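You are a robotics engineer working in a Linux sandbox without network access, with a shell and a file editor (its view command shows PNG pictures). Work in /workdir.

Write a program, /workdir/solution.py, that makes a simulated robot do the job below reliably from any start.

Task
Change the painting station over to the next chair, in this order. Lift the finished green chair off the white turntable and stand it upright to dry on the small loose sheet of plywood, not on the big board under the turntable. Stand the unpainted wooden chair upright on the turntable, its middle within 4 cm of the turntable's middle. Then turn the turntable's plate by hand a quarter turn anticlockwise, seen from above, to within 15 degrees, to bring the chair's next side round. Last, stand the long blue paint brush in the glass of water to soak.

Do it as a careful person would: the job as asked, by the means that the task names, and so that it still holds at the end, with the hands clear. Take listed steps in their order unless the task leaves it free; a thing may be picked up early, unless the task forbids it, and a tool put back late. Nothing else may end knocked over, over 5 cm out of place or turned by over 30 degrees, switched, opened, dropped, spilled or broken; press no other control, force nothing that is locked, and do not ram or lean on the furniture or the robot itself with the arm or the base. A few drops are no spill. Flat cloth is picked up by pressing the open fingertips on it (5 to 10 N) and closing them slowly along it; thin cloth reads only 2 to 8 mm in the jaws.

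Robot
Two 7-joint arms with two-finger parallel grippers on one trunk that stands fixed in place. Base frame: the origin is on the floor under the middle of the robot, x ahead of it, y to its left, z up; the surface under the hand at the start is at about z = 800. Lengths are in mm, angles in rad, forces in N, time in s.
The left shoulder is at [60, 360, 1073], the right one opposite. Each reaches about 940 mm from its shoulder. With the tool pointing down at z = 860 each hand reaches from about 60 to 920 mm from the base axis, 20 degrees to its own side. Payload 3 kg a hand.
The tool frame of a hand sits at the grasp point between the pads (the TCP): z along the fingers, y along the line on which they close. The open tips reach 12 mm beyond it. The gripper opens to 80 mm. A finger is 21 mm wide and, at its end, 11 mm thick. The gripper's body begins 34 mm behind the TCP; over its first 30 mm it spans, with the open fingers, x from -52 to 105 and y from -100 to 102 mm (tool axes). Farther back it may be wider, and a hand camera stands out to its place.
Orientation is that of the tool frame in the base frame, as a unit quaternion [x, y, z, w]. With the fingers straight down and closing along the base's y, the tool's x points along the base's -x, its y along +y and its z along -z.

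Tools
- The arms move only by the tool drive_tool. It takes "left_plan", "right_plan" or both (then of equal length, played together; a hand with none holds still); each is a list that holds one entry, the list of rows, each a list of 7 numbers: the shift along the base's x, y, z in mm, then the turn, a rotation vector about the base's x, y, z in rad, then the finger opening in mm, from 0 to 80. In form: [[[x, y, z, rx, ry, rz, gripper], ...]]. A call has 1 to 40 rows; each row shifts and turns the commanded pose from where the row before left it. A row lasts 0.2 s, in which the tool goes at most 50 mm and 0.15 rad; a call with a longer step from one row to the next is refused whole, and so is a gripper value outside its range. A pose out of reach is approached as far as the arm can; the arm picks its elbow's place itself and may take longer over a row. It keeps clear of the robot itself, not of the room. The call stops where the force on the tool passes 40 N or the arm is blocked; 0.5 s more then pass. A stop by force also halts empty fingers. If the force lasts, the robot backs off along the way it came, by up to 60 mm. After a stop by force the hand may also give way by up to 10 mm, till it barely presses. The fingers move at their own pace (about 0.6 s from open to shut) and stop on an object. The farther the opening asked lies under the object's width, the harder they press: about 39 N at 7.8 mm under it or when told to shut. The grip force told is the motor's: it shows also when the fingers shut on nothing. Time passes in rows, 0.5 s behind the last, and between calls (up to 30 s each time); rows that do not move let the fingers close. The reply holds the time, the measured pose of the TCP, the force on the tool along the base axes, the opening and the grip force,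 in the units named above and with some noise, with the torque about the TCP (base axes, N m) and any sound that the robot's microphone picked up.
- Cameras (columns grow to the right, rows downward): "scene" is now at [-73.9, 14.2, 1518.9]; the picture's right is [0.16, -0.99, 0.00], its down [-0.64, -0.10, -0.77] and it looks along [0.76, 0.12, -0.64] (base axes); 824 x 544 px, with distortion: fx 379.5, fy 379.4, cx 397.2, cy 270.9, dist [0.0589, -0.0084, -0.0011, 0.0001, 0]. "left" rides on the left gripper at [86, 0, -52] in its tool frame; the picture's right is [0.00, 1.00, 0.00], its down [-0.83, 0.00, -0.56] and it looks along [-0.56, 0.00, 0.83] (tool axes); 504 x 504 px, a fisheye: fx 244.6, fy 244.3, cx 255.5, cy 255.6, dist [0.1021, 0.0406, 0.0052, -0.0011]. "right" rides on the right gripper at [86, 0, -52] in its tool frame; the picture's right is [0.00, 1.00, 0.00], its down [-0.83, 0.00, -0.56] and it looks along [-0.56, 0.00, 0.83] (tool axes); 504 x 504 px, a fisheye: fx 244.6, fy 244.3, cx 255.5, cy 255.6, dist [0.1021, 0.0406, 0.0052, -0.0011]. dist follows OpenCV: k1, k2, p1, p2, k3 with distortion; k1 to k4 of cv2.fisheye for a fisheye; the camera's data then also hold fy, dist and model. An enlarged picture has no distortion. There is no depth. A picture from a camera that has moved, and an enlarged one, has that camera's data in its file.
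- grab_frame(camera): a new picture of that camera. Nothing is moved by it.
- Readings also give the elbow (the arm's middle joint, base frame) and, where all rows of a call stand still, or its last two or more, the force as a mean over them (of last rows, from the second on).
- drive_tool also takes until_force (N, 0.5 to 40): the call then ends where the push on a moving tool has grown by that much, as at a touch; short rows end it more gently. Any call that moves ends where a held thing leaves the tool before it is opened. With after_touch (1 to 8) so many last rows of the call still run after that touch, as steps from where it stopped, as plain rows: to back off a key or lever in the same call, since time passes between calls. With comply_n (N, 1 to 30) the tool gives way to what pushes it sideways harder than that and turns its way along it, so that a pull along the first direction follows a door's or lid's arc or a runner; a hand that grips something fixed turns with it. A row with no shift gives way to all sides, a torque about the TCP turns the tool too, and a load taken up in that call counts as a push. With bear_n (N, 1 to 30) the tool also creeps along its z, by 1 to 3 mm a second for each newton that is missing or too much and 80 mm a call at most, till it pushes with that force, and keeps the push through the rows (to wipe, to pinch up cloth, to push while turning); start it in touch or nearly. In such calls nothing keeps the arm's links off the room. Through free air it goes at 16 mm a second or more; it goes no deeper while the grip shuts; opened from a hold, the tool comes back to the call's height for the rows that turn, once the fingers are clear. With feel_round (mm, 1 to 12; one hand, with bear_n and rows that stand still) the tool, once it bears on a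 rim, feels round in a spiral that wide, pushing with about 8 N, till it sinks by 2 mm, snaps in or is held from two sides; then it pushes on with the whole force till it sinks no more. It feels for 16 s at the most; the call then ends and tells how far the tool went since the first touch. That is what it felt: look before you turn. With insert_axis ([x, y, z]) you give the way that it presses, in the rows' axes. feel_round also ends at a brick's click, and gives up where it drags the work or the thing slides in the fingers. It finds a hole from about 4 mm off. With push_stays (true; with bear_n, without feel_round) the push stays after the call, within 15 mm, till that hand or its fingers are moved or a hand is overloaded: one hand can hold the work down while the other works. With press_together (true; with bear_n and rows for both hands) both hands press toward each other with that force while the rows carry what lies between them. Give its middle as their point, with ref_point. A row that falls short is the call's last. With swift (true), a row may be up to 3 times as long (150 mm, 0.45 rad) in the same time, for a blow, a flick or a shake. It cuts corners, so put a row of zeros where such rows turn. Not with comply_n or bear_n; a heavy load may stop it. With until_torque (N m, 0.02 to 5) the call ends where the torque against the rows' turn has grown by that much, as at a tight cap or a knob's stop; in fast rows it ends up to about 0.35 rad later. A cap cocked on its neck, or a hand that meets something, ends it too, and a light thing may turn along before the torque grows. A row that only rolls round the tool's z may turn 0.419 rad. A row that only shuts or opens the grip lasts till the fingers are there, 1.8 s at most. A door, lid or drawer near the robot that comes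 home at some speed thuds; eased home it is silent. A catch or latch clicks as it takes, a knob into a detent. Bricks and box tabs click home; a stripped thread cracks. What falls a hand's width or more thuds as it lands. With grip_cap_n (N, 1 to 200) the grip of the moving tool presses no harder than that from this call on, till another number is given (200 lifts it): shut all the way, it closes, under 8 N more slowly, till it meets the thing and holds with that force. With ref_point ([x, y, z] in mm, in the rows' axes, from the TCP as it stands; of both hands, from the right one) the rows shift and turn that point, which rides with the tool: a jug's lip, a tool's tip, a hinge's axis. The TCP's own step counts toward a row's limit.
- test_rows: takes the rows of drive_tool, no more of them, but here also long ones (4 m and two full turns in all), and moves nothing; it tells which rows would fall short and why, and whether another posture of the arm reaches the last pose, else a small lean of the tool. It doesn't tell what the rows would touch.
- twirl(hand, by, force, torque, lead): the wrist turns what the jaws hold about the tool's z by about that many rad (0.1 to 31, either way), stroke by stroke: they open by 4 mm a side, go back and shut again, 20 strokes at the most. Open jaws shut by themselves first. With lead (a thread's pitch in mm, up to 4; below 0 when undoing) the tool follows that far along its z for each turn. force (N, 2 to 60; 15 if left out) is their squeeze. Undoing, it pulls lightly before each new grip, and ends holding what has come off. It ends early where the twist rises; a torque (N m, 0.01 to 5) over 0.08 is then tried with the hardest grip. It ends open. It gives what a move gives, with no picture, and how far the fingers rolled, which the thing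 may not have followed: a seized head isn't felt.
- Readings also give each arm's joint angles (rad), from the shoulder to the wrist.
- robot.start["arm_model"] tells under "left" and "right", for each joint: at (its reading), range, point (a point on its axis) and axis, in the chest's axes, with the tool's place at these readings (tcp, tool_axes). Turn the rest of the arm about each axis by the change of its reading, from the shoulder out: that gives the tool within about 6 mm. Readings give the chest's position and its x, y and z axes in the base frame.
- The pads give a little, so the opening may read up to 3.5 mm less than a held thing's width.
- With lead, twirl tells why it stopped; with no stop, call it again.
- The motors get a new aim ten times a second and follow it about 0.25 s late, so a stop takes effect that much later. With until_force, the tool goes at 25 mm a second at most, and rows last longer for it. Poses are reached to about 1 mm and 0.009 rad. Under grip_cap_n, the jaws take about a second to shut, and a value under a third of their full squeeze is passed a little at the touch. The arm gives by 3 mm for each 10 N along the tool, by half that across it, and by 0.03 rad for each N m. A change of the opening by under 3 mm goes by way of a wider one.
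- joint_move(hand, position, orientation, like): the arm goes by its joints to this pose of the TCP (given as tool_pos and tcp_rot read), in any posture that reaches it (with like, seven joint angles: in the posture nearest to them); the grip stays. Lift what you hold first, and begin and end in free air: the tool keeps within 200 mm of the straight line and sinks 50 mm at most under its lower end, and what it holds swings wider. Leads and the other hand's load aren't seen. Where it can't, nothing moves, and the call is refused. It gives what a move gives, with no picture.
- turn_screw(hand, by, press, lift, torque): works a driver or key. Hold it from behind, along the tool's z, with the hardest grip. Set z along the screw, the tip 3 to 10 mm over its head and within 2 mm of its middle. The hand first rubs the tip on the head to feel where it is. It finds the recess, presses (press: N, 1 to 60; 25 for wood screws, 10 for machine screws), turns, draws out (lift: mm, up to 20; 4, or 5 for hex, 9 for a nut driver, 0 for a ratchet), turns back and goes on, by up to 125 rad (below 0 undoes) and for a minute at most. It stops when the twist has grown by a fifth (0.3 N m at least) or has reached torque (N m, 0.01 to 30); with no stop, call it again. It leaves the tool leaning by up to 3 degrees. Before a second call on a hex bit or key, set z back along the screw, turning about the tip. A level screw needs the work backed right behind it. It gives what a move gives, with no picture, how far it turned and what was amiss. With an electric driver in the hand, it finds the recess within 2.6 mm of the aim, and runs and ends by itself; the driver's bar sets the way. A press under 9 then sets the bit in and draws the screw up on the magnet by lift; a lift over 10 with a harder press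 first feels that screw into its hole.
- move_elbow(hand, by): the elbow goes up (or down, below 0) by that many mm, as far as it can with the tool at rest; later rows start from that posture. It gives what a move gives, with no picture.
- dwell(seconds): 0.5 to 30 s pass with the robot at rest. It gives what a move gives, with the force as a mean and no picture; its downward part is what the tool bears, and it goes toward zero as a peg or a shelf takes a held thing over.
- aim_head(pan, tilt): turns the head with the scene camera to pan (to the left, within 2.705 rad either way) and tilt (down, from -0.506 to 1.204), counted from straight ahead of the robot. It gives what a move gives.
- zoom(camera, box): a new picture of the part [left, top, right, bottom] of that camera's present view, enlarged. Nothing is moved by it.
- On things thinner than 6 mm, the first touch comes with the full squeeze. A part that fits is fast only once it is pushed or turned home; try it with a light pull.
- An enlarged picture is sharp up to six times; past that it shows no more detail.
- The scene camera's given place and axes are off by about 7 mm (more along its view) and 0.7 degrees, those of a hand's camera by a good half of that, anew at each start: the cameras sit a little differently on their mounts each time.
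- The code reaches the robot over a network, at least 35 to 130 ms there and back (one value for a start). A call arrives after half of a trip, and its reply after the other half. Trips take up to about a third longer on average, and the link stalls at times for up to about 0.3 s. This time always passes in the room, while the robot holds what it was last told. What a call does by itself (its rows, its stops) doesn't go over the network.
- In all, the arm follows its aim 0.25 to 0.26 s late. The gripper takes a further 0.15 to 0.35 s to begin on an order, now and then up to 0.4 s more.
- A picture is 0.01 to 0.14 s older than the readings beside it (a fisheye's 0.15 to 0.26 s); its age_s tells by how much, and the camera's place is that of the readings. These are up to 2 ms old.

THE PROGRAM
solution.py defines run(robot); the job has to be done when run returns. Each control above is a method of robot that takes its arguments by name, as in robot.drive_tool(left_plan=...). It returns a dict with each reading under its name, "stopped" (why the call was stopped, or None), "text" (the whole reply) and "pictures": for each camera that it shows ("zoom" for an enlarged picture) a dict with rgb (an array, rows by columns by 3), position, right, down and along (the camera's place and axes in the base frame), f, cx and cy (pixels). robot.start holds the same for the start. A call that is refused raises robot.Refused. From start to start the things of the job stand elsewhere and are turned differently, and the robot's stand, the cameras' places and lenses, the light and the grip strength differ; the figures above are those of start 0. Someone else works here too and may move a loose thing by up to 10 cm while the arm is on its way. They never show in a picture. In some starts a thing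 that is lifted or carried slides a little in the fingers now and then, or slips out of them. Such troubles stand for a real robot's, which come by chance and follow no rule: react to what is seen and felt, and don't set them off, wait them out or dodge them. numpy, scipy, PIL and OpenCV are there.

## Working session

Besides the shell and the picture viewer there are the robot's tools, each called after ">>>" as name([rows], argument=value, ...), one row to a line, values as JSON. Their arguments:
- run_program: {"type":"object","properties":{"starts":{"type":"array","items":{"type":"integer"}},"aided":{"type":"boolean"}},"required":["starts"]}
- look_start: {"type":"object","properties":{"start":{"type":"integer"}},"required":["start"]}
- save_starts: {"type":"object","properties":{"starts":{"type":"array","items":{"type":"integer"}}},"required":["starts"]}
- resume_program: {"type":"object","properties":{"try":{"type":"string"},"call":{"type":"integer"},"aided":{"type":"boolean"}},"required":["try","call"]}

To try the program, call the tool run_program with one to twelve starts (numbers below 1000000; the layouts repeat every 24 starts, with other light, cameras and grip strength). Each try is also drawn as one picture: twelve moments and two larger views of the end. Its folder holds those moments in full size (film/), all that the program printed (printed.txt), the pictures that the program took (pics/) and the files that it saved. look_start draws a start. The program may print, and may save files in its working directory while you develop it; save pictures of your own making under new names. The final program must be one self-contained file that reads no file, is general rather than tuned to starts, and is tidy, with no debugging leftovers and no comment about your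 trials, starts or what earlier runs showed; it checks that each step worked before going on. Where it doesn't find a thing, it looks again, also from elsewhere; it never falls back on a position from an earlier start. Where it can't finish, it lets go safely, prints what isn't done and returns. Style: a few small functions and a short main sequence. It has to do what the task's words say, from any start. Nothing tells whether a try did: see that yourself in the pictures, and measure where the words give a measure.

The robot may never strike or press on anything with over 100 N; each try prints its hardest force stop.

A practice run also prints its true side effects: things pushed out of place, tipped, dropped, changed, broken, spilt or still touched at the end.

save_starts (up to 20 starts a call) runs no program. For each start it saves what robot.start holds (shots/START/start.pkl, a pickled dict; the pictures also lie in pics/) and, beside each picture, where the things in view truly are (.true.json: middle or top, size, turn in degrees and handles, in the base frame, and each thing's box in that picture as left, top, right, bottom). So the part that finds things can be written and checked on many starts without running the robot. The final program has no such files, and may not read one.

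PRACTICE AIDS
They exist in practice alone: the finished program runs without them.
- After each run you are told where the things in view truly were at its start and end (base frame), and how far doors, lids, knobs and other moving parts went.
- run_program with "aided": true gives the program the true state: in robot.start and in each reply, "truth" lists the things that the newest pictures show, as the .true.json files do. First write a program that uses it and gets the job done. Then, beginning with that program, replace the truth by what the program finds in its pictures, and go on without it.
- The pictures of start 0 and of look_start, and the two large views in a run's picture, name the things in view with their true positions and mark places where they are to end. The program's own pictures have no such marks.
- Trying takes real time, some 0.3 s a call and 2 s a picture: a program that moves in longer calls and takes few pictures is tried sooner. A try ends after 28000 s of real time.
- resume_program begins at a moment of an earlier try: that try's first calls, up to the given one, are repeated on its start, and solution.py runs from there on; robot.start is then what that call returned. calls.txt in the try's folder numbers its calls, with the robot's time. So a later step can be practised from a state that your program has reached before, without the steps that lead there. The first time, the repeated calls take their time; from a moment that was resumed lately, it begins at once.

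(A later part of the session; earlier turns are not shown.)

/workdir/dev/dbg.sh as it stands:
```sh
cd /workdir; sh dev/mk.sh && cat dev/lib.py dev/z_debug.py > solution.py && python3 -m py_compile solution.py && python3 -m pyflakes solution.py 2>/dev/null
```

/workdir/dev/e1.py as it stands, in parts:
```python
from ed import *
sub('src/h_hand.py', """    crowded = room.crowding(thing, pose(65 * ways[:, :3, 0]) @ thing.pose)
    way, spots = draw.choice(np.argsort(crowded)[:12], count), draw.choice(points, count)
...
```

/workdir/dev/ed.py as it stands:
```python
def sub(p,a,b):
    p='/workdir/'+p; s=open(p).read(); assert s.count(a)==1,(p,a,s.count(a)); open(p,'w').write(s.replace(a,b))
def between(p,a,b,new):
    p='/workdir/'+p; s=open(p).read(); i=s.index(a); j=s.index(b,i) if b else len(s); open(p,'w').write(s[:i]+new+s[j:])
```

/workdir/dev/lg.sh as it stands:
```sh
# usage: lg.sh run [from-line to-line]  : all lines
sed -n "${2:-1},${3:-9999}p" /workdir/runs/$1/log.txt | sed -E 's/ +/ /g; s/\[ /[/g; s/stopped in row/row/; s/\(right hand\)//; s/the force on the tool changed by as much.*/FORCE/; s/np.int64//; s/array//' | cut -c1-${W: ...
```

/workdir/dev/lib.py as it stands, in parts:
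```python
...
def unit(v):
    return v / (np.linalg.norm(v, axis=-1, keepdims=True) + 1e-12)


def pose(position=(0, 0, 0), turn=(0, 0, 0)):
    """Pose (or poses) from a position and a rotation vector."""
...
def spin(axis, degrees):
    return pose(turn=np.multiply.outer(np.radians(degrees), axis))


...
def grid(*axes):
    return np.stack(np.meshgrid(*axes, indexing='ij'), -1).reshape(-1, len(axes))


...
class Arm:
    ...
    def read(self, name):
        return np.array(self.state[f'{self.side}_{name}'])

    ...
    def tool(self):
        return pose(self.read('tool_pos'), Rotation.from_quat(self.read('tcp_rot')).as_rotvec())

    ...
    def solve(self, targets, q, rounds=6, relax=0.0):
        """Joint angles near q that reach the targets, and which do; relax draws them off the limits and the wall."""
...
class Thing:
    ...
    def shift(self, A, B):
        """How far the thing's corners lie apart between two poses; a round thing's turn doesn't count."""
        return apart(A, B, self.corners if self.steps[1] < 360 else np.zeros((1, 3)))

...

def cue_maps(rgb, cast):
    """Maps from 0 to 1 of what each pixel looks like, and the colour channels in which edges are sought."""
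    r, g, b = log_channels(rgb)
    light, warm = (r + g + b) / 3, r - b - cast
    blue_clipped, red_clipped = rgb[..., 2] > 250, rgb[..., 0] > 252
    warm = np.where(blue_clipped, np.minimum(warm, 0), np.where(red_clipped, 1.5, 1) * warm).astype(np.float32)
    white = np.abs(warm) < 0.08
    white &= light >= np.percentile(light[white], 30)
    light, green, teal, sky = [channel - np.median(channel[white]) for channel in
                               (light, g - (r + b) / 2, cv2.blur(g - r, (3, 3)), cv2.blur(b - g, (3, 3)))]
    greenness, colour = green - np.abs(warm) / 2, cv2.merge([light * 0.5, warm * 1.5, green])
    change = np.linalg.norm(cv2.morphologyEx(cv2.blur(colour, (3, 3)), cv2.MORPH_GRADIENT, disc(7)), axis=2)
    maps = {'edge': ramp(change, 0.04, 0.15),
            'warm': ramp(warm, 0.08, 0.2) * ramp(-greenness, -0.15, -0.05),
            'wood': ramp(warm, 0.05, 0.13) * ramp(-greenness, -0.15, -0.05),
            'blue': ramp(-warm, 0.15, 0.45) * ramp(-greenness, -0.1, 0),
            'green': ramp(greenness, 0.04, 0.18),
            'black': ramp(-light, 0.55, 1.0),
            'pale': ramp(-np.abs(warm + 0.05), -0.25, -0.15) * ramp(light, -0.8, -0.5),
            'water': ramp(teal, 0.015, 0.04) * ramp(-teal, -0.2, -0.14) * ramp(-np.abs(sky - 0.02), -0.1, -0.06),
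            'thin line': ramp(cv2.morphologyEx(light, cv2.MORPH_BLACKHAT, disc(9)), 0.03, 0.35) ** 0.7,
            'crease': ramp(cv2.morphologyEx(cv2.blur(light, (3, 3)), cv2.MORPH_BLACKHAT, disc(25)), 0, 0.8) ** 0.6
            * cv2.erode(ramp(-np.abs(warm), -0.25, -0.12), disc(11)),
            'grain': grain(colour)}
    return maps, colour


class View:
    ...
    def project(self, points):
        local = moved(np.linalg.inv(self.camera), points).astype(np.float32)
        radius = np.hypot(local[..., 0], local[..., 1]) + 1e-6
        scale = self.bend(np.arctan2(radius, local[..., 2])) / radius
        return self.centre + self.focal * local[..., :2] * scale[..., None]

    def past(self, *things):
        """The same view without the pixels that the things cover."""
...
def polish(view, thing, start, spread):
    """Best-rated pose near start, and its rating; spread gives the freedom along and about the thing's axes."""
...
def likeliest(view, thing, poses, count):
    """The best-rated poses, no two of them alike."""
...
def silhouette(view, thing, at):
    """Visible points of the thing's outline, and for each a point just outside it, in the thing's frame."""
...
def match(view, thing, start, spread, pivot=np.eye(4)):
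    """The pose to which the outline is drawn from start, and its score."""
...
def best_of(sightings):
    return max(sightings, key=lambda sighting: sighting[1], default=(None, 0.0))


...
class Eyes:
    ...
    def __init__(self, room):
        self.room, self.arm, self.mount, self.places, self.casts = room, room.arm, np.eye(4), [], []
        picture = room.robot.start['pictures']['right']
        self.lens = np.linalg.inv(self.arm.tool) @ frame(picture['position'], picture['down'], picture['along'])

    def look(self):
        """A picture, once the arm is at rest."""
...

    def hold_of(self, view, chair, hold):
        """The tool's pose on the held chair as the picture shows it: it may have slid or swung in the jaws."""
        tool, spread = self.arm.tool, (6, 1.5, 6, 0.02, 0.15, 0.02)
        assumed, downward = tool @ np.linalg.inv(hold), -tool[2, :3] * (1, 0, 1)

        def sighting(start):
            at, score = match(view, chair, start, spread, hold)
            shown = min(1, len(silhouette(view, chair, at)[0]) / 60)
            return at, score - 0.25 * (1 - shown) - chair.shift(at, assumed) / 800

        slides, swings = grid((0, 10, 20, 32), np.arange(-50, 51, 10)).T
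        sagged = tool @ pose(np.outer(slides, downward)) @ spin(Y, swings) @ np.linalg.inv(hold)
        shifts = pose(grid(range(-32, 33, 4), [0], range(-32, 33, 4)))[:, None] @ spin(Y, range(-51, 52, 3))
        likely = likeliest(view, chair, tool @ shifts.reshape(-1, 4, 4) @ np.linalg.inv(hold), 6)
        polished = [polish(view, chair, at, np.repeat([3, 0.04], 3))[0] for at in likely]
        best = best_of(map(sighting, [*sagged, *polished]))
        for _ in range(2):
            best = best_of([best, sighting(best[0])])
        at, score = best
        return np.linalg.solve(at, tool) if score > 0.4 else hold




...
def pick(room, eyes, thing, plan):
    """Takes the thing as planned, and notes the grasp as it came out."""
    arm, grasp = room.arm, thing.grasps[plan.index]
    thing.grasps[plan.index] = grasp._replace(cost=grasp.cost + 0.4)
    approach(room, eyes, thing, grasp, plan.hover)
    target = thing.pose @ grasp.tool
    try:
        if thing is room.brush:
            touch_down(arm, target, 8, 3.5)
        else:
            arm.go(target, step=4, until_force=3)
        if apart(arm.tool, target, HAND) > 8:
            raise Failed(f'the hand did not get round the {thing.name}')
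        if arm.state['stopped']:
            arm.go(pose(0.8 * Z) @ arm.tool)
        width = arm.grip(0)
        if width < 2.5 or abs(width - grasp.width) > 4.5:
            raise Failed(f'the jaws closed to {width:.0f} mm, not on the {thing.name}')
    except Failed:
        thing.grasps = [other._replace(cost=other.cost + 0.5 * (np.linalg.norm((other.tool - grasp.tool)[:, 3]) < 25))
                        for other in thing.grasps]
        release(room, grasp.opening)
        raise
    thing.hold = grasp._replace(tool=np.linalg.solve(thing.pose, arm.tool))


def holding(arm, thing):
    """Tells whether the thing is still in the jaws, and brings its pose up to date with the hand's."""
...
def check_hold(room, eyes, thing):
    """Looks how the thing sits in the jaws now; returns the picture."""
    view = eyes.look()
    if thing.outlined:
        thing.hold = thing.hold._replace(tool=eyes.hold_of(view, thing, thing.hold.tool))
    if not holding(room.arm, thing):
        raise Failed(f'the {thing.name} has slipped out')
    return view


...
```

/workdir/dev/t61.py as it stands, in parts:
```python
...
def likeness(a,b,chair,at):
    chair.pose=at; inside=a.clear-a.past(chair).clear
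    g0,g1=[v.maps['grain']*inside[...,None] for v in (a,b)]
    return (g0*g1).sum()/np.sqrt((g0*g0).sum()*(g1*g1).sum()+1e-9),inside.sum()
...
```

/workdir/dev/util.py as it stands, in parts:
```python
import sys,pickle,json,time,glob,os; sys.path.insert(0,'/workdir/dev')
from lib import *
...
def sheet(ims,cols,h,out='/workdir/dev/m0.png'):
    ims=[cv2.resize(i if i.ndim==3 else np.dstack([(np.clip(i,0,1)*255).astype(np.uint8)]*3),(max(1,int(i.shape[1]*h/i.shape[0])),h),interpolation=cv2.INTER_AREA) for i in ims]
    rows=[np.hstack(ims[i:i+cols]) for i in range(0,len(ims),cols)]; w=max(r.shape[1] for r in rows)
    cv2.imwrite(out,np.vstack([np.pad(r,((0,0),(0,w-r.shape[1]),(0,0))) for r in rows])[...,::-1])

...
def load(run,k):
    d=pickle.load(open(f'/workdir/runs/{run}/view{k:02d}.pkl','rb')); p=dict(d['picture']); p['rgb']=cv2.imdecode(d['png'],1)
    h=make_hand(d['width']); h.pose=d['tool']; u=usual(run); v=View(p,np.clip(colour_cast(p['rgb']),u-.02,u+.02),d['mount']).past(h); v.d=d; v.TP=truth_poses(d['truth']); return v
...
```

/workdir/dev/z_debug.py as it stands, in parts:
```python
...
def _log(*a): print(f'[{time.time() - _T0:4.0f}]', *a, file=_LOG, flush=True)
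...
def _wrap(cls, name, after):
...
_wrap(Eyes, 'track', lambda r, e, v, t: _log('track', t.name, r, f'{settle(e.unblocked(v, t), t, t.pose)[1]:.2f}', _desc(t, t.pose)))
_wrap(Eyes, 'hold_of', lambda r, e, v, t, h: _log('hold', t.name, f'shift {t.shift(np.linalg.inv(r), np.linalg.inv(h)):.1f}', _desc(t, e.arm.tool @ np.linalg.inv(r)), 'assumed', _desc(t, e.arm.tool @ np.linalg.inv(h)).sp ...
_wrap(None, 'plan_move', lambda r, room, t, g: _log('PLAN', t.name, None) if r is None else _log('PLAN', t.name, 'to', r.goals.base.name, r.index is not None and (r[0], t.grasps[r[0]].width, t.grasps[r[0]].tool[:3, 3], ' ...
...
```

```bash
cd /workdir/dev; cat > /tmp/e3.py <<'E'
import sys; sys.path.insert(0,'/workdir/dev')
from ed import *
between('src/g_eyes.py','    def hold_of(self','','''    def note_hold(self, chair):
        """Remembers how a chair that has just been taken sits in the jaws, and how its edges look there."""
        view = self.look()
        self.taken = chair.hold.tool, view.maps['grain'], view.clear > view.past(chair).clear

    def hold_of(self, view, chair):
        """The tool's pose on the held chair; if it no longer looks as it did when taken, it has slid or swung."""
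        tool, (hold, edges, inside) = self.arm.tool, self.taken
        starts = [tool @ np.linalg.inv(hold)]

        def sighting(start):
            at, score = match(view, chair, start, (6, 1.5, 6, 0.02, 0.15, 0.02), hold)
            shown = min(1, len(silhouette(view, chair, at)[0]) / 60)
            return at, score - 0.25 * (1 - shown) - chair.shift(at, starts[0]) / 800

        if likeness(edges[inside], view.maps['grain'][inside]) < 0.8:
            starts += [tool @ np.linalg.inv(chair.hold.tool), *slips(view, chair, tool, hold)]
        best = best_of(map(sighting, starts))
        for _ in range(2):
            best = best_of([best, sighting(best[0])])
        at, score = best
        return np.linalg.solve(at, tool) if score > 0.4 else chair.hold.tool
''')
sub('src/g_eyes.py',"self.room, self.arm, self.mount, self.places, self.casts = room, room.arm, np.eye(4), [], []",
"self.room, self.arm, self.mount = room, room.arm, np.eye(4)\n        self.places, self.casts, self.taken = [], [], None")
s=open('/workdir/src/e_find.py').read().rstrip('\n')
s+='''


def slips(view, chair, tool, hold):
    """Likely poses of a chair that has slid or swung between the pads since it had that hold."""
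    slides, swings = grid((0, 10, 20, 32), np.arange(-50, 51, 10)).T
    sagged = tool @ pose(np.outer(slides, -tool[2, :3] * (1, 0, 1))) @ spin(Y, swings) @ np.linalg.inv(hold)
    shifts = pose(grid(range(-32, 33, 4), [0], range(-32, 33, 4)))[:, None] @ spin(Y, range(-51, 52, 3))
    likely = likeliest(view, chair, tool @ shifts.reshape(-1, 4, 4) @ np.linalg.inv(hold), 6)
    return [*sagged, *[polish(view, chair, at, np.repeat([3, 0.04], 3))[0] for at in likely]]
'''
open('/workdir/src/e_find.py','w').write(s)
sub('src/d_vision.py','''def cue_maps(''','''def likeness(a, b):
    return unit(a.ravel()) @ unit(b.ravel())


def cue_maps(''')
sub('src/h_hand.py','''    thing.hold = grasp._replace(tool=np.linalg.solve(thing.pose, arm.tool))
''','''    thing.hold = grasp._replace(tool=np.linalg.solve(thing.pose, arm.tool))
    if thing.outlined:
        eyes.note_hold(thing)
''')
sub('src/h_hand.py','eyes.hold_of(view, thing, thing.hold.tool)','eyes.hold_of(view, thing)')
sub('dev/z_debug.py',"_wrap(Eyes, 'hold_of', lambda r, e, v, t, h: _log(","_wrap(None, 'likeness', lambda r, a, b: _log(f'likeness {r:.2f} px {len(a)}'))\n_wrap(Eyes, 'hold_of', lambda r, e, v, t: (lambda h: _log(")
sub('dev/z_debug.py',".split('TRUE')[0]))",".split('TRUE')[0]))(e.taken[0]))")
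E
python /tmp/e3.py; cd ..; sh dev/dbg.sh; tail -c 300 src/d_vision.py; head -c 200 src/e_find.py; tail -c 200 src/g_eyes.py; grep -n -B3 -A3 '^def resting\|^class Room\|^# ------.*carrying\|^# -----.*the job' dev/lib.py | head -60
```

```text
-70, 70.1, 1), np.arange(100, 520, 6)).T
    poses = pose(origin) @ spin(Z, turns) @ pose(-offsets[:, None] * Y)
    poses = poses[np.einsum('na,na->n', hand - poses[:, :3, 3], poses[:, :3, 1]) > 70]
    return polish(view, wall, likeliest(view, wall, poses, 1)[0], np.array([0, 5, 0, 0, 0, 0.01]))

def resting(view, thing, spots, rest):
    """Poses in which the thing could lie that way on the spots, as far as the picture allows."""
    heart, cue = thing.heart
    centres = spots + (max(0.0, -mghting, starts))
        for _ in range(2):
            best = best_of([best, sighting(best[0])])
        at, score = best
        return np.linalg.solve(at, tool) if score > 0.4 else chair.hold.tool
682-    poses = poses[np.einsum('na,na->n', hand - poses[:, :3, 3], poses[:, :3, 1]) > 70]
683-    return polish(view, wall, likeliest(view, wall, poses, 1)[0], np.array([0, 5, 0, 0, 0, 0.01]))
684-
685:def resting(view, thing, spots, rest):
686-    """Poses in which the thing could lie that way on the spots, as far as the picture allows."""
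687-    heart, cue = thing.heart
688-    centres = spots + (max(0.0, -moved(rest, thing.corners)[:, 2].min()) + rest[2, :3] @ heart) * Z
--
750-
751-# ---------------------------------------------------------------- the room, and moving in it
752-
753:class Room:
754-    """What is known of the things on the table, and the working (right) arm's way among them."""
755-
756-    def __init__(self, robot):
--
1034-        return np.linalg.solve(at, tool) if score > 0.4 else chair.hold.tool
1035-
1036-
1037:# ---------------------------------------------------------------- carrying
1038-
1039-# Ways to set a thing down: its poses on a base, the poses from which the base is looked at before, and their costs.
1040-Goals = namedtuple('Goals', 'base poses lookouts costs')
--
1389-    arm.go(hoisted(arm.tool @ pose(-20 * Z), HAND, HIGH + 5))
1390-
1391-
1392:# ---------------------------------------------------------------- the job
1393-
1394-def standing(chair, level):
1395-    return chair.pose[2, 2] > 0.98 and abs(chair.pose[2, 3] - level) < 12
```

```bash
cd /workdir; python - <<'E'
s=open('/workdir/src/e_find.py').read().lstrip('\n')
open('/workdir/src/e_find.py','w').write('\n\n# ---------------------------------------------------------------- finding a thing in a picture\n\n'+s)
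E
sh dev/dbg.sh
```

```text
(no output)
```

>>> run_program(starts=[222,216,202,103,224,225,226,227])

```text
start 222: the program ran to its end; ended at 308 s after 122 calls; force stops 0; side effects: none; picture: runs/031_start222/film.png
truly, at the start (base frame, mm): finished model chair middle [999.0, -312.0, 965.0], turned -126.0 degrees; plywood sheet middle [325.0, 188.0, 804.0], turned -80.0 degrees; small wooden chair middle [673.0, -391.0, 885.0], turned -16.0 degrees; turntable top [924.0, -341.0, 880.0], turned -180.0 degrees; turntable plate middle [924.0, -341.0, 872.0], turned to 0.0 degrees (shut 0.0, open 90.0); blue art brush middle [313.0, -172.0, 805.0], turned -149.0 degrees; rinsing glass middle [463.0, -321.0, 846.0], turned -118.0 degrees; teach arm upper link middle [863.0, 108.0, 927.0], turned to -0.0 degrees (shut 0.0, open 60.0); teach arm fore link middle [854.0, 83.0, 890.0], turned to 0.0 degrees (shut 0.0, open 100.0); teach arm swivel middle [887.0, 133.0, 884.0], turned to -0.0 degrees (shut 0.0, open -45.0); teach arm hand middle [849.0, 99.0, 838.0], turned to 0.0 degrees (shut 0.0, open 110.0); lid of the blue paint middle [650.0, 295.0, 845.0], turned 180.0 degrees; lid of the green paint middle [570.0, 295.0, 845.0], turned 180.0 degrees; lid of the red paint middle [730.0, 295.0, 845.0], turned 180.0 degrees; pot of blue paint middle [650.0, 295.0, 823.0], turned 180.0 degrees; pot of green paint middle [570.0, 295.0, 823.0], turned 180.0 degrees
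truly, at the end (base frame, mm): finished model chair middle [323.0, 159.0, 894.0], turned -65.0 degrees; plywood sheet middle [325.0, 188.0, 804.0], turned -80.0 degrees; small wooden chair middle [922.0, -344.0, 965.0], turned 133.0 degrees; turntable top [924.0, -341.0, 880.0], turned -92.0 degrees; turntable plate middle [924.0, -341.0, 872.0], turned to 87.5 degrees (shut 0.0, open 90.0); blue art brush middle [426.0, -325.0, 902.0], turned 0.0 degrees; rinsing glass middle [463.0, -321.0, 846.0], turned -118.0 degrees
truly, parts that move: turntable plate turns from 0 (shut) to 90 (open) degrees: 0 at the start, 0 to 87.6 on the way, 87.5 at the end; teach arm upper link turns from 0 (shut) to 60 (open) degrees: -0 at the start, -0 to -0 on the way, -0 at the end; teach arm fore link turns from 0 (shut) to 100 (open) degrees: 0 at the start, 0 to 0 on the way, 0 at the end; teach arm swivel turns from 0 (shut) to -45 (open) degrees: -0 at the start, -0 to -0 on the way, -0 at the end; teach arm hand turns from 0 (shut) to 110 (open) degrees: 0 at the start, 0 to 0 on the way, 0 at the end; turntable knob turns from -135 (shut) to 135 (open) degrees: -0 at the start, -0 to -0 on the way, -0 at the end; yellow play button slides from 0 (shut) to 1 (open) mm: -0 at the start, -0 to -0 on the way, -0 at the end; power switch turns from 0 (shut) to 28 (open) degrees: 0 at the start, 0 to 0 on the way, 0 at the end
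Done: stand the green chair on the plywood sheet
Done: stand the wooden chair on the turntable
Done: turn the plate a quarter turn
Done: stand the brush in the glass

start 216: the program ran to its end; ended at 273 s after 112 calls; force stops 0; side effects: none; picture: runs/031_start216/film.png
truly, at the start (base frame, mm): finished model chair middle [951.0, -306.0, 965.0], turned 132.0 degrees; plywood sheet middle [440.0, 307.0, 804.0], turned -136.0 degrees; small wooden chair middle [696.0, -368.0, 885.0], turned 50.0 degrees; turntable top [974.0, -341.0, 880.0], turned -180.0 degrees; turntable plate middle [974.0, -341.0, 872.0], turned to 0.0 degrees (shut 0.0, open 90.0); blue art brush middle [390.0, -77.0, 805.0], turned 100.0 degrees; rinsing glass middle [544.0, -203.0, 846.0], turned -10.0 degrees; lid of the green paint middle [620.0, 295.0, 845.0], turned 180.0 degrees; pot of green paint middle [620.0, 295.0, 823.0], turned 180.0 degrees; lid of the blue paint middle [700.0, 295.0, 845.0], turned 180.0 degrees; teach arm upper link middle [913.0, 108.0, 927.0], turned to -0.0 degrees (shut 0.0, open 60.0); teach arm fore link middle [904.0, 83.0, 890.0], turned to 0.0 degrees (shut 0.0, open 100.0)
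truly, at the end (base frame, mm): finished model chair middle [439.0, 314.0, 894.0], turned -151.0 degrees; plywood sheet middle [440.0, 307.0, 804.0], turned -136.0 degrees; small wooden chair middle [975.0, -362.0, 965.0], turned 165.0 degrees; turntable top [974.0, -341.0, 880.0], turned -91.0 degrees; turntable plate middle [974.0, -341.0, 872.0], turned to 88.6 degrees (shut 0.0, open 90.0); blue art brush middle [540.0, -240.0, 902.0], turned 81.0 degrees; rinsing glass middle [544.0, -203.0, 846.0], turned -10.0 degrees; lid of the green paint middle [620.0, 295.0, 845.0], turned 180.0 degrees; teach arm upper link middle [913.0, 108.0, 927.0], turned to -0.0 degrees (shut 0.0, open 60.0); teach arm fore link middle [904.0, 83.0, 890.0], turned to 0.0 degrees (shut 0.0, open 100.0)
truly, parts that move: turntable plate turns from 0 (shut) to 90 (open) degrees: 0 at the start, -0.1 to 88.7 on the way, 88.6 at the end; teach arm upper link turns from 0 (shut) to 60 (open) degrees: -0 at the start, -0 to -0 on the way, -0 at the end; teach arm fore link turns from 0 (shut) to 100 (open) degrees: 0 at the start, 0 to 0 on the way, 0 at the end; teach arm hand turns from 0 (shut) to 110 (open) degrees: 0 at the start, 0 to 0 on the way, 0 at the end; teach arm swivel turns from 0 (shut) to -45 (open) degrees: -0 at the start, -0 to -0 on the way, -0 at the end; turntable knob turns from -135 (shut) to 135 (open) degrees: -0 at the start, -0 to -0 on the way, -0 at the end; yellow play button slides from 0 (shut) to 1 (open) mm: -0 at the start, -0 to -0 on the way, -0 at the end; power switch turns from 0 (shut) to 28 (open) degrees: 0 at the start, 0 to 0 on the way, 0 at the end
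Done: stand the green chair on the plywood sheet
Done: stand the wooden chair on the turntable
Done: turn the plate a quarter turn
Done: stand the brush in the glass

start 202: the program ran to its end; ended at 328 s after 136 calls; force stops 0; side effects: none; picture: runs/031_start202/film.png
truly, at the start (base frame, mm): finished model chair middle [579.0, -1119.0, 965.0], turned -101.0 degrees; plywood sheet middle [540.0, -460.0, 804.0], turned -141.0 degrees; small wooden chair middle [297.0, -944.0, 885.0], turned 49.0 degrees; turntable top [518.0, -1071.0, 880.0], turned 135.0 degrees; turntable plate middle [518.0, -1071.0, 872.0], turned to 0.0 degrees (shut 0.0, open 90.0); blue art brush middle [135.0, -671.0, 805.0], turned 108.0 degrees; rinsing glass middle [320.0, -634.0, 846.0], turned -164.0 degrees
truly, at the end (base frame, mm): finished model chair middle [533.0, -456.0, 894.0], turned -126.0 degrees; plywood sheet middle [540.0, -460.0, 804.0], turned -141.0 degrees; small wooden chair middle [517.0, -1073.0, 965.0], turned -92.0 degrees; turntable top [518.0, -1071.0, 880.0], turned -137.0 degrees; turntable plate middle [518.0, -1071.0, 872.0], turned to 87.9 degrees (shut 0.0, open 90.0); blue art brush middle [329.0, -598.0, 902.0], turned -102.0 degrees; rinsing glass middle [320.0, -634.0, 846.0], turned -164.0 degrees
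truly, parts that move: turntable plate turns from 0 (shut) to 90 (open) degrees: 0 at the start, 0 to 88 on the way, 87.9 at the end; teach arm fore link turns from 0 (shut) to 100 (open) degrees: 0 at the start, 0 to 0 on the way, 0 at the end; teach arm upper link turns from 0 (shut) to 60 (open) degrees: -0 at the start, -0 to -0 on the way, -0 at the end; teach arm hand turns from 0 (shut) to 110 (open) degrees: 0 at the start, 0 to 0 on the way, 0 at the end; teach arm swivel turns from 0 (shut) to -45 (open) degrees: -0 at the start, -0 to -0 on the way, -0 at the end; turntable knob turns from -135 (shut) to 135 (open) degrees: -0 at the start, -0 to -0 on the way, -0 at the end
Done: stand the green chair on the plywood sheet
Done: stand the wooden chair on the turntable
Done: turn the plate a quarter turn
Done: stand the brush in the glass

start 103: the program ran to its end; ended at 776 s after 172 calls; force stops 0; side effects: chair tipped; picture: runs/031_start103/film.png
truly, at the start (base frame, mm): finished model chair middle [1000.0, -316.0, 965.0], turned -114.0 degrees; plywood sheet middle [325.0, 71.0, 804.0], turned 112.0 degrees; small wooden chair middle [749.0, -451.0, 885.0], turned 105.0 degrees; turntable top [924.0, -341.0, 880.0], turned -180.0 degrees; turntable plate middle [924.0, -341.0, 872.0], turned to 0.0 degrees (shut 0.0, open 90.0); blue art brush middle [327.0, -149.0, 805.0], turned 149.0 degrees; rinsing glass middle [500.0, -272.0, 846.0], turned 100.0 degrees; teach arm upper link middle [863.0, 108.0, 927.0], turned to -0.0 degrees (shut 0.0, open 60.0); teach arm fore link middle [854.0, 83.0, 890.0], turned to 0.0 degrees (shut 0.0, open 100.0); lid of the green paint middle [570.0, 295.0, 845.0], turned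 180.0 degrees; lid of the blue paint middle [650.0, 295.0, 845.0], turned 180.0 degrees; teach arm swivel middle [887.0, 133.0, 884.0], turned to -0.0 degrees (shut 0.0, open -45.0); teach arm hand middle [849.0, 99.0, 838.0], turned to 0.0 degrees (shut 0.0, open 110.0); pot of green paint middle [570.0, 295.0, 823.0], turned 180.0 degrees; lid of the red paint middle [730.0, 295.0, 845.0], turned 180.0 degrees; pot of blue paint middle [650.0, 295.0, 823.0], turned 180.0 degrees
truly, at the end (base frame, mm): finished model chair middle [319.0, 73.0, 894.0], turned -96.0 degrees; plywood sheet middle [325.0, 71.0, 804.0], turned 112.0 degrees; small wooden chair middle [769.0, -132.0, 843.0], turned 37.0 degrees; turntable top [924.0, -341.0, 880.0], turned 180.0 degrees; turntable plate middle [924.0, -341.0, 872.0], turned to -0.0 degrees (shut 0.0, open 90.0); blue art brush middle [327.0, -149.0, 805.0], turned 149.0 degrees; rinsing glass middle [500.0, -272.0, 846.0], turned 100.0 degrees; lid of the green paint middle [570.0, 295.0, 845.0], turned 180.0 degrees; pot of green paint middle [570.0, 295.0, 823.0], turned 180.0 degrees; model table middle [610.0, 525.0, 850.0], turned 172.0 degrees; lid of the blue paint middle [650.0, 295.0, 845.0], turned 180.0 degrees; pot of blue paint middle [650.0, 295.0, 823.0], turned 180.0 degrees; lid of the red paint middle [730.0, 295.0, 845.0], turned 180.0 degrees
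truly, parts that move: turntable plate turns from 0 (shut) to 90 (open) degrees: 0 at the start, -0.1 to 0 on the way, -0 at the end; teach arm upper link turns from 0 (shut) to 60 (open) degrees: -0 at the start, -0 to -0 on the way, -0 at the end; teach arm fore link turns from 0 (shut) to 100 (open) degrees: 0 at the start, 0 to 0 on the way, 0 at the end; teach arm swivel turns from 0 (shut) to -45 (open) degrees: -0 at the start, -0 to -0 on the way, -0 at the end; teach arm hand turns from 0 (shut) to 110 (open) degrees: 0 at the start, 0 to 0 on the way, 0 at the end; turntable knob turns from -135 (shut) to 135 (open) degrees: -0 at the start, -0 to -0 on the way, -0 at the end; yellow play button slides from 0 (shut) to 1 (open) mm: -0 at the start, -0 to -0 on the way, -0 at the end; power switch turns from 0 (shut) to 28 (open) degrees: 0 at the start, 0 to 0 on the way, 0 at the end
Done: stand the green chair on the plywood sheet
Trying again: the wooden chair has slipped out
Trying again: the wooden chair is not where it was
Gave up: the wooden chair was not found. Not done: stand the wooden chair on the turntable; turn the plate a quarter turn; stand the brush in the glass

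start 224: the program ran to its end; ended at 265 s after 112 calls; force stops 0; side effects: none; picture: runs/031_start224/film.png
truly, at the start (base frame, mm): finished model chair middle [941.0, -296.0, 965.0], turned -106.0 degrees; plywood sheet middle [348.0, 219.0, 804.0], turned 98.0 degrees; small wooden chair middle [606.0, -438.0, 885.0], turned 82.0 degrees; turntable top [874.0, -341.0, 880.0], turned -180.0 degrees; turntable plate middle [874.0, -341.0, 872.0], turned to 0.0 degrees (shut 0.0, open 90.0); blue art brush middle [421.0, -382.0, 805.0], turned 106.0 degrees; rinsing glass middle [369.0, -178.0, 846.0], turned -147.0 degrees; teach arm upper link middle [813.0, 108.0, 927.0], turned to -0.0 degrees (shut 0.0, open 60.0); teach arm fore link middle [804.0, 83.0, 890.0], turned to 0.0 degrees (shut 0.0, open 100.0); teach arm swivel middle [837.0, 133.0, 884.0], turned to -0.0 degrees (shut 0.0, open -45.0); lid of the green paint middle [520.0, 295.0, 845.0], turned 180.0 degrees; lid of the blue paint middle [600.0, 295.0, 845.0], turned 180.0 degrees; teach arm hand middle [799.0, 99.0, 838.0], turned to 0.0 degrees (shut 0.0, open 110.0)
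truly, at the end (base frame, mm): finished model chair middle [349.0, 210.0, 894.0], turned 8.0 degrees; plywood sheet middle [348.0, 219.0, 804.0], turned 98.0 degrees; small wooden chair middle [872.0, -338.0, 965.0], turned -120.0 degrees; turntable top [874.0, -341.0, 880.0], turned -91.0 degrees; turntable plate middle [874.0, -341.0, 872.0], turned to 89.2 degrees (shut 0.0, open 90.0); blue art brush middle [331.0, -182.0, 901.0], turned 1.0 degrees; rinsing glass middle [369.0, -178.0, 846.0], turned -147.0 degrees; teach arm fore link middle [804.0, 83.0, 890.0], turned to 0.0 degrees (shut 0.0, open 100.0); teach arm upper link middle [813.0, 108.0, 927.0], turned to -0.0 degrees (shut 0.0, open 60.0)
truly, parts that move: turntable plate turns from 0 (shut) to 90 (open) degrees: 0 at the start, -0.1 to 89.2 on the way, 89.2 at the end; teach arm upper link turns from 0 (shut) to 60 (open) degrees: -0 at the start, -0 to -0 on the way, -0 at the end; teach arm fore link turns from 0 (shut) to 100 (open) degrees: 0 at the start, 0 to 0 on the way, 0 at the end; teach arm swivel turns from 0 (shut) to -45 (open) degrees: -0 at the start, -0 to -0 on the way, -0 at the end; teach arm hand turns from 0 (shut) to 110 (open) degrees: 0 at the start, 0 to 0 on the way, 0 at the end; turntable knob turns from -135 (shut) to 135 (open) degrees: -0 at the start, -0 to -0 on the way, -0 at the end; yellow play button slides from 0 (shut) to 1 (open) mm: -0 at the start, -0 to -0 on the way, -0 at the end; power switch turns from 0 (shut) to 28 (open) degrees: 0 at the start, 0 to 0 on the way, 0 at the end
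Done: stand the green chair on the plywood sheet
Done: stand the wooden chair on the turntable
Done: turn the plate a quarter turn
Done: stand the brush in the glass

start 225: the program ran to its end; ended at 292 s after 119 calls; force stops 0; side effects: none; picture: runs/031_start225/film.png
truly, at the start (base frame, mm): finished model chair middle [813.0, -338.0, 965.0], turned 93.0 degrees; plywood sheet middle [359.0, 195.0, 804.0], turned 170.0 degrees; small wooden chair middle [551.0, -443.0, 885.0], turned -120.0 degrees; turntable top [874.0, -341.0, 880.0], turned -180.0 degrees; turntable plate middle [874.0, -341.0, 872.0], turned to 0.0 degrees (shut 0.0, open 90.0); blue art brush middle [390.0, -191.0, 805.0], turned -94.0 degrees; rinsing glass middle [235.0, -76.0, 846.0], turned 8.0 degrees; teach arm upper link middle [813.0, 108.0, 927.0], turned to -0.0 degrees (shut 0.0, open 60.0)
truly, at the end (base frame, mm): finished model chair middle [362.0, 202.0, 894.0], turned 157.0 degrees; plywood sheet middle [359.0, 195.0, 804.0], turned 170.0 degrees; small wooden chair middle [874.0, -344.0, 965.0], turned 16.0 degrees; turntable plate middle [874.0, -341.0, 872.0], turned to 88.1 degrees (shut 0.0, open 90.0); blue art brush middle [200.0, -88.0, 902.0], turned 19.0 degrees; rinsing glass middle [235.0, -76.0, 846.0], turned 8.0 degrees
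truly, parts that move: turntable plate turns from 0 (shut) to 90 (open) degrees: 0 at the start, 0 to 88.1 on the way, 88.1 at the end; teach arm upper link turns from 0 (shut) to 60 (open) degrees: -0 at the start, -0 to -0 on the way, -0 at the end; teach arm fore link turns from 0 (shut) to 100 (open) degrees: 0 at the start, 0 to 0 on the way, 0 at the end; teach arm hand turns from 0 (shut) to 110 (open) degrees: 0 at the start, 0 to 0 on the way, 0 at the end; turntable knob turns from -135 (shut) to 135 (open) degrees: -0 at the start, -0 to -0 on the way, -0 at the end; yellow play button slides from 0 (shut) to 1 (open) mm: -0 at the start, -0 to -0 on the way, -0 at the end; power switch turns from 0 (shut) to 28 (open) degrees: 0 at the start, 0 to 0 on the way, 0 at the end; teach arm swivel turns from 0 (shut) to -45 (open) degrees: -0 at the start, -0 to -0 on the way, -0 at the end
Done: stand the green chair on the plywood sheet
Done: stand the wooden chair on the turntable
Done: turn the plate a quarter turn
Done: stand the brush in the glass

start 226: the program ran to its end; ended at 303 s after 121 calls; force stops 0; side effects: none; picture: runs/031_start226/film.png
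truly, at the start (base frame, mm): finished model chair middle [579.0, -1119.0, 965.0], turned -101.0 degrees; plywood sheet middle [540.0, -460.0, 804.0], turned -141.0 degrees; small wooden chair middle [297.0, -944.0, 885.0], turned 49.0 degrees; turntable plate middle [518.0, -1071.0, 872.0], turned to 0.0 degrees (shut 0.0, open 90.0); blue art brush middle [135.0, -671.0, 805.0], turned 108.0 degrees; rinsing glass middle [320.0, -634.0, 846.0], turned -164.0 degrees
truly, at the end (base frame, mm): finished model chair middle [535.0, -457.0, 894.0], turned -94.0 degrees; plywood sheet middle [540.0, -460.0, 804.0], turned -141.0 degrees; small wooden chair middle [519.0, -1069.0, 965.0], turned -138.0 degrees; turntable plate middle [518.0, -1071.0, 872.0], turned to 87.8 degrees (shut 0.0, open 90.0); blue art brush middle [330.0, -598.0, 902.0], turned -101.0 degrees; rinsing glass middle [320.0, -634.0, 846.0], turned -164.0 degrees; red elbow wire middle [781.0, -714.0, 947.0]; teach arm upper link middle [793.0, -710.0, 927.0], turned to -0.0 degrees (shut 0.0, open 60.0); teach arm fore link middle [768.0, -722.0, 890.0], turned to 0.0 degrees (shut 0.0, open 100.0); lid of the green paint middle [718.0, -371.0, 845.0], turned 135.0 degrees; lid of the blue paint middle [774.0, -428.0, 845.0], turned 135.0 degrees; pot of green paint middle [718.0, -371.0, 823.0], turned 135.0 degrees; pot of blue paint middle [774.0, -428.0, 823.0], turned 135.0 degrees; teach arm hand middle [776.0, -707.0, 838.0], turned to 0.0 degrees (shut 0.0, open 110.0); lid of the red paint middle [831.0, -484.0, 845.0], turned 135.0 degrees; teach arm swivel middle [827.0, -710.0, 884.0], turned to -0.0 degrees (shut 0.0, open -45.0)
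truly, parts that move: turntable plate turns from 0 (shut) to 90 (open) degrees: 0 at the start, 0 to 87.9 on the way, 87.8 at the end; teach arm upper link turns from 0 (shut) to 60 (open) degrees: -0 at the start, -0 to -0 on the way, -0 at the end; teach arm fore link turns from 0 (shut) to 100 (open) degrees: 0 at the start, 0 to 0 on the way, 0 at the end; teach arm hand turns from 0 (shut) to 110 (open) degrees: 0 at the start, 0 to 0 on the way, 0 at the end; teach arm swivel turns from 0 (shut) to -45 (open) degrees: -0 at the start, -0 to -0 on the way, -0 at the end; turntable knob turns from -135 (shut) to 135 (open) degrees: -0 at the start, -0 to -0 on the way, -0 at the end; yellow play button slides from 0 (shut) to 1 (open) mm: -0 at the start, -0 to -0 on the way, -0 at the end; power switch turns from 0 (shut) to 28 (open) degrees: 0 at the start, 0 to 0 on the way, 0 at the end
Done: stand the green chair on the plywood sheet
Done: stand the wooden chair on the turntable
Done: turn the plate a quarter turn
Done: stand the brush in the glass

start 227: the program ran to its end; ended at 312 s after 119 calls; force stops 0; side effects: none; picture: runs/031_start227/film.png
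truly, at the start (base frame, mm): finished model chair middle [818.0, -353.0, 965.0], turned -128.0 degrees; plywood sheet middle [329.0, 203.0, 804.0], turned -163.0 degrees; small wooden chair middle [647.0, -368.0, 885.0], turned -99.0 degrees; turntable top [873.0, -341.0, 880.0], turned 180.0 degrees; turntable plate middle [873.0, -341.0, 872.0], turned to -0.0 degrees (shut 0.0, open 90.0); blue art brush middle [409.0, -238.0, 805.0], turned -13.0 degrees; rinsing glass middle [232.0, -136.0, 846.0], turned -93.0 degrees; teach arm upper link middle [813.0, 108.0, 927.0], turned to -0.0 degrees (shut 0.0, open 60.0); teach arm fore link middle [804.0, 82.0, 890.0], turned to 0.0 degrees (shut 0.0, open 100.0); teach arm swivel middle [837.0, 132.0, 884.0], turned to -0.0 degrees (shut 0.0, open -45.0); teach arm hand middle [799.0, 98.0, 838.0], turned to 0.0 degrees (shut 0.0, open 110.0); lid of the blue paint middle [600.0, 295.0, 845.0], turned 180.0 degrees; lid of the red paint middle [680.0, 295.0, 845.0], turned 180.0 degrees; lid of the green paint middle [520.0, 295.0, 845.0], turned 180.0 degrees
truly, at the end (base frame, mm): finished model chair middle [325.0, 197.0, 894.0], turned -42.0 degrees; plywood sheet middle [329.0, 203.0, 804.0], turned -163.0 degrees; small wooden chair middle [874.0, -344.0, 965.0], turned -1.0 degrees; turntable top [873.0, -341.0, 880.0], turned -91.0 degrees; turntable plate middle [873.0, -341.0, 872.0], turned to 88.7 degrees (shut 0.0, open 90.0); blue art brush middle [195.0, -135.0, 901.0], turned 3.0 degrees; rinsing glass middle [232.0, -136.0, 846.0], turned -93.0 degrees
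truly, parts that move: turntable plate turns from 0 (shut) to 90 (open) degrees: -0 at the start, -0 to 88.7 on the way, 88.7 at the end; teach arm upper link turns from 0 (shut) to 60 (open) degrees: -0 at the start, -0 to -0 on the way, -0 at the end; teach arm fore link turns from 0 (shut) to 100 (open) degrees: 0 at the start, 0 to 0 on the way, 0 at the end; teach arm swivel turns from 0 (shut) to -45 (open) degrees: -0 at the start, -0 to -0 on the way, -0 at the end; teach arm hand turns from 0 (shut) to 110 (open) degrees: 0 at the start, 0 to 0 on the way, 0 at the end; turntable knob turns from -135 (shut) to 135 (open) degrees: -0 at the start, -0 to -0 on the way, -0 at the end
Done: stand the green chair on the plywood sheet
Done: stand the wooden chair on the turntable
Done: turn the plate a quarter turn
Done: stand the brush in the glass
```

```bash
cd /workdir/dev; grep -h -A1 likeness ../runs/031_*/log.txt | grep -v '^--' | paste - - | awk '{print $(3-($1=="["?0:1))}' | head -0; for r in ../runs/031_*; do echo $r $(grep -A1 likeness $r/log.txt | grep -oE 'likeness [0-9.-]+|shift [0-9.]+' | awk '{printf $2" "}'); done; n=$(grep -n 'Done: stand the green' ../runs/031_start103/log.txt | head -1 | cut -d: -f1); W=170 sh lg.sh 031_start103 $n 999 | grep -v 'joint r\|track [bgp]'
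```

```text
../runs/031_start103 0.93 6.2 0.93 5.8 -0.10 0.0 0.94 3.3 0.93 2.8
../runs/031_start202 0.95 4.0 0.94 4.6 0.88 5.7 0.88 5.8
../runs/031_start216 0.92 5.2 0.93 5.0 0.97 4.9 0.97 2.2
../runs/031_start222 0.93 3.4 0.94 2.9 0.96 4.9 0.96 5.2
../runs/031_start224 0.91 2.9 0.90 2.3 0.93 4.2 0.93 4.4
../runs/031_start225 0.96 3.3 0.96 3.3 0.87 4.4 0.87 5.0
../runs/031_start226 0.95 3.5 0.95 3.6 0.89 2.2 0.89 2.5
../runs/031_start227 0.81 3.2 0.82 3.5 0.91 3.2 0.90 2.9
[289] SAY Done: stand the green chair on the plywood sheet
[291] PLAN wooden chair to turntable ((42), 8, ([28. , -36.8, 140.5]), 'z', [-0.01, -0.52, -0.86])
[298] #54 VIEW 12 q [0.17, 0.58, -0.08, 1.24, -0.51, 1.42, -1.66]
[298] track wooden chair True 0.94 [746.7 -452.8 885. ] yaw 104.1 tilt 0.0
[300] #55 drive r t 152.0 [777. -382.3 1000.6] F [0.3 0.4 -0.2] w 44.1 
[302] #57 VIEW 13 q [0.16, 0.64, -0.08, 1.36, -0.53, 1.25, -1.57]
[302] track wooden chair True 0.92 [747.1 -452.4 885. ] yaw 104.5 tilt 0.0
[305] #58 drive r t 157.8 [774.6 -415.9 940.9] F [-0.4 0.1 0.1] w 44.1 {'until_force': 3} 
[307] #59 drive r t 160.2 [774.6 -415.8 940.7] F [-0.1 -0.3 -0.7] w 9.0 
[310] #61 VIEW 14 q [0.11, 0.69, -0.09, 1.45, -0.55, 1.11, -1.55]
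[310] pick ok
[314] #62 drive r t 165.3 [775.3 -415.6 1075.5] F [-0.4 0.3 -0.5] w 9.0 
[318] #63 drive r t 168.8 [899.3 -298. 1076.6] F [0.2 0.4 -0.2] w 0.1 
[321] #65 VIEW 15 q [0.04, 0.8, 0.16, 1.02, -0.54, 0.93, -2.57]
[321] likeness -0.10 px 11715
[324] hold wooden chair shift 0.0 [917.9 -340.2 1020.3] yaw 165.2 tilt 0.2 assumed [917.9 -340.2 1020.3] yaw 165.2 tilt 0.2
[324] put RAISED Failed('the wooden chair has slipped out')
[324] SAY Trying again: the wooden chair has slipped out
[327] #66 drive r t 174.0 [899.7 -298.7 1074.9] F [0.1 0. -0.4] w 0.1 row 1 : the held thing left the tool; the commanded pose is now the measured one 
[328] #67 drive r t 176.4 [899.6 -298.1 1075.7] F [-0.4 -0.3 0.5] w 79.6 
[329] #68 drive r t 177.4 [898.8 -298.3 1092.8] F [-0.4 0.3 0.1] w 79.6 
[335] #72 VIEW 16 q [0.05, 0.24, -0.0, 1.75, -0.2, 0.57, -1.82]
[359] search wooden chair 150 0.76 [893.1 -205.6 917.1] yaw 158.5 tilt 88.0
[374] #76 VIEW 17 q [0.37, 0.4, -0.01, 1.54, -0.54, 0.82, -3.1]
[409] search wooden chair 150 0.71 [894.2 -202.3 915.8] yaw 158.7 tilt 86.7
[440] PLAN wooden chair to board ((118), 9, ([0., 36., 65.]), 'z', [0.53, -0.15, -0.83])
[459] #83 VIEW 18 q [0.36, 0.56, -0.18, 1.42, -0.3, 0.67, 0.81]
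[459] track wooden chair True 0.83 [893. -202.9 915. ] yaw 158.7 tilt 87.6
[460] #84 drive r t 251.3 [845.7 -210.6 1009.4] F [-0.2 0.3 0.7] w 30.1 
[462] #86 VIEW 19 q [0.37, 0.64, -0.2, 1.48, -0.33, 0.54, 0.87]
[462] track wooden chair True 0.82 [893.1 -202.7 915.5] yaw 158.7 tilt 87.5
[465] #87 drive r t 257.1 [884.1 -221.8 950.5] F [0.4 0.6 -0.1] w 30.1 {'until_force': 3} 
[467] #88 drive r t 259.3 [883.9 -221.8 950.9] F [-0.1 -0.3 -0.3] w 8.3 
[469] #90 VIEW 20 q [0.31, 0.85, -0.17, 1.28, -0.29, 0.54, 0.82]
[470] pick ok
[473] #91 drive r t 264.4 [883.9 -220.6 1084.5] F [0.1 0.6 -0.6] w 8.3 
[481] #92 drive r t 272.5 [692.2 -101.3 976.1] F [1.1 -0.3 -0.6] w 8.3 
[485] #94 VIEW 21 q [0.65, 0.49, -0.07, 1.8, -1.25, 1.07, -0.99]
[485] likeness 0.94 px 30718
[485] hold wooden chair shift 3.3 [703.6 -142.5 974.6] yaw -134.1 tilt 90.8 assumed [704.6 -140.8 976.2] yaw -51.6 tilt 90.1
[486] #95 drive r t 275.1 [694. -102.2 976.2] F [0.1 -0.6 -0.5] w 8.3 
[491] #96 drive r t 280.7 [692.7 -102.7 877.1] F [0.4 -0.4 -0.3] w 8.3 {'until_force': 3} 
[498] #97 drive r t 287.1 [693.8 -102.2 845. ] F [0.8 -0.1 0.3] w 8.3 {'until_force': 2.2} row 29 : FORCE
[501] #99 VIEW 22 q [0.65, 0.75, -0.09, 1.72, -1.31, 1.01, -0.81]
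[501] likeness 0.93 px 30718
[501] hold wooden chair shift 2.8 [704.2 -143.2 844.5] yaw 34.4 tilt 89.6 assumed [705.7 -141.7 845.6] yaw 6.2 tilt 89.3
[504] #100 drive r t 290.9 [693.7 -102.3 845.3] F [0.8 0.1 0. ] w 29.4 
[505] #101 drive r t 292.9 [651.1 -58.7 880.6] F [0. -0.1 -0.7] w 29.4 
[507] #102 drive r t 295.1 [649.8 -58.8 1092.8] F [0.7 0.5 0. ] w 29.4 
[507] put ok
[508] #103 drive r t 297.6 [649.8 -58.8 1093.2] F [-0.4 0.9 0.2] w 80.3 
[514] #108 VIEW 23 q [0.21, 0.22, 0.01, 1.73, 0.11, 1.09, -0.87]
[568] search wooden chair 150 0.69 [702. -146.5 849.8] yaw 77.3 tilt 88.9
[570] PLAN wooden chair to turntable ((184), 8, ([28. , -34.7, 127. ]), 'z', [-0.0, -0.02, -1.0])
[589] #111 VIEW 24 q [0.26, 0.34, -0.01, 1.58, -0.02, 1.23, -0.69]
[591] track wooden chair True 0.70 [702.2 -146.4 849.9] yaw 88.6 tilt 89.1
[593] #112 drive r t 340.3 [696.8 -199.1 949. ] F [-0.6 -1.1 0.2] w 43.9 
[596] #114 VIEW 25 q [0.25, 0.46, 0.0, 1.76, -0.02, 0.94, -0.68]
[598] track wooden chair False 0.22 [702.2 -146.4 849.9] yaw 88.6 tilt 89.1
[598] pick RAISED Failed('the wooden chair is not where it was')
[598] SAY Trying again: the wooden chair is not where it was
[601] #115 drive r t 345.8 [697.1 -198.9 1082.9] F [0.6 0.5 0.3] w 43.9 
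[602] #116 drive r t 348.1 [696.9 -198.8 1082.9] F [-1.1 -0.2 0. ] w 80.1 
[605] #119 VIEW 26 q [0.19, 0.21, 0.03, 1.74, 0.1, 1.1, -0.87]
[670] search wooden chair 150 0.65 [762.4 -140.5 853.6] yaw 138.4 tilt 90.3
[687] #124 VIEW 27 q [1.1, 0.86, -0.06, 0.9, -0.94, 1.94, -1.15]
[768] search wooden chair 280 0.68 [764.4 -131. 847.8] yaw 91.9 tilt 89.0
[787] #129 VIEW 28 q [0.67, 0.64, -0.04, 1.12, -0.58, 1.4, -2.48]
[872] search wooden chair 280 0.65 [772. -139.4 844.2] yaw 132.2 tilt 89.9
[892] #133 VIEW 29 q [0.95, -0.04, 0.18, 2.22, -1.15, 1.37, -0.98]
[964] search wooden chair inf 0.59 [766.7 -132.4 846.8] yaw 77.3 tilt 88.4
[981] #136 VIEW 30 q [0.13, -0.78, 0.33, 2.79, -0.68, 0.67, -0.55]
[1050] search wooden chair inf 0.56 [615.3 -117.5 913.8] yaw 48.4 tilt 171.2
[1069] #141 VIEW 31 q [1.3, -0.18, 0.27, 2.14, -0.39, 1.88, 0.66]
[1176] search wooden chair inf 0.54 [593.9 -18.9 895.7] yaw 42.7 tilt 125.4
[1193] #146 VIEW 32 q [1.09, 0.2, 0.1, 1.76, -0.17, 1.21, 1.76]
[1299] search wooden chair inf 0.58 [601.7 -4.6 879.4] yaw 97.9 tilt 104.4
[1319] #153 VIEW 33 q [0.33, 0.56, 0.01, 1.18, -0.45, 1.8, -1.86]
[1399] search wooden chair inf 0.65 [761.4 -127. 839.6] yaw -23.4 tilt 85.9
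[1415] #157 VIEW 34 q [0.05, -0.16, 0.0, 2.12, -0.05, 1.78, -1.08]
[1490] search wooden chair inf 0.66 [334.6 -78.8 878.8] yaw -65.2 tilt 45.6
[1520] #161 VIEW 35 q [0.35, -0.01, 0.18, 1.96, 0.21, 1.56, -2.65]
[1580] search wooden chair inf 0.62 [415.8 -16.2 908.9] yaw -67.6 tilt 147.0
[1609] #164 VIEW 36 q [0.95, 0.26, 0.08, 1.7, -0.67, 1.17, -2.46]
[1720] search wooden chair inf 0.65 [765.9 -127.8 846.8] yaw 25.3 tilt 89.1
[1751] #168 VIEW 37 q [0.28, -0.74, 0.51, 2.62, 0.5, 1.21, -1.61]
[1844] search wooden chair inf 0.46 [33.3 665.8 827.3] yaw 20.2 tilt 129.6
[1883] #172 VIEW 38 q [1.06, 0.49, 0.17, 1.42, -0.4, 0.94, -2.83]
[1982] search wooden chair inf 0.56 [601.7 31.5 909.9] yaw 3.4 tilt 107.8
[1982] SAY Gave up: the wooden chair was not found. Not done: stand the wooden chair on the turntable; turn the plate a quarter turn; stand the brush in the glass
[1982] END
```

```bash
cd /workdir/dev; cat > t62.py <<'E'
from util import *
run='031_start103'; ims=[]
for k in (22,23,24,25,26,27,28,29):
    v=load(run,k); uv=v.project(np.array([[750,-135,845.]]))[0].astype(int); r=110 if k not in (22,25) else 200
    im=np.pad(v.picture['rgb'],((r,r),(r,r),(0,0)))[uv[1]:uv[1]+2*r,uv[0]:uv[0]+2*r].copy(); im=cv2.resize(im,(400,400),interpolation=cv2.INTER_CUBIC); cv2.putText(im,str(k),(5,20),0,.7,(255,255,0),2); ims.append(im)
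sheet(ims,4,380)
E
OMP_NUM_THREADS=1 python t62.py
```

```text
(no output)
```

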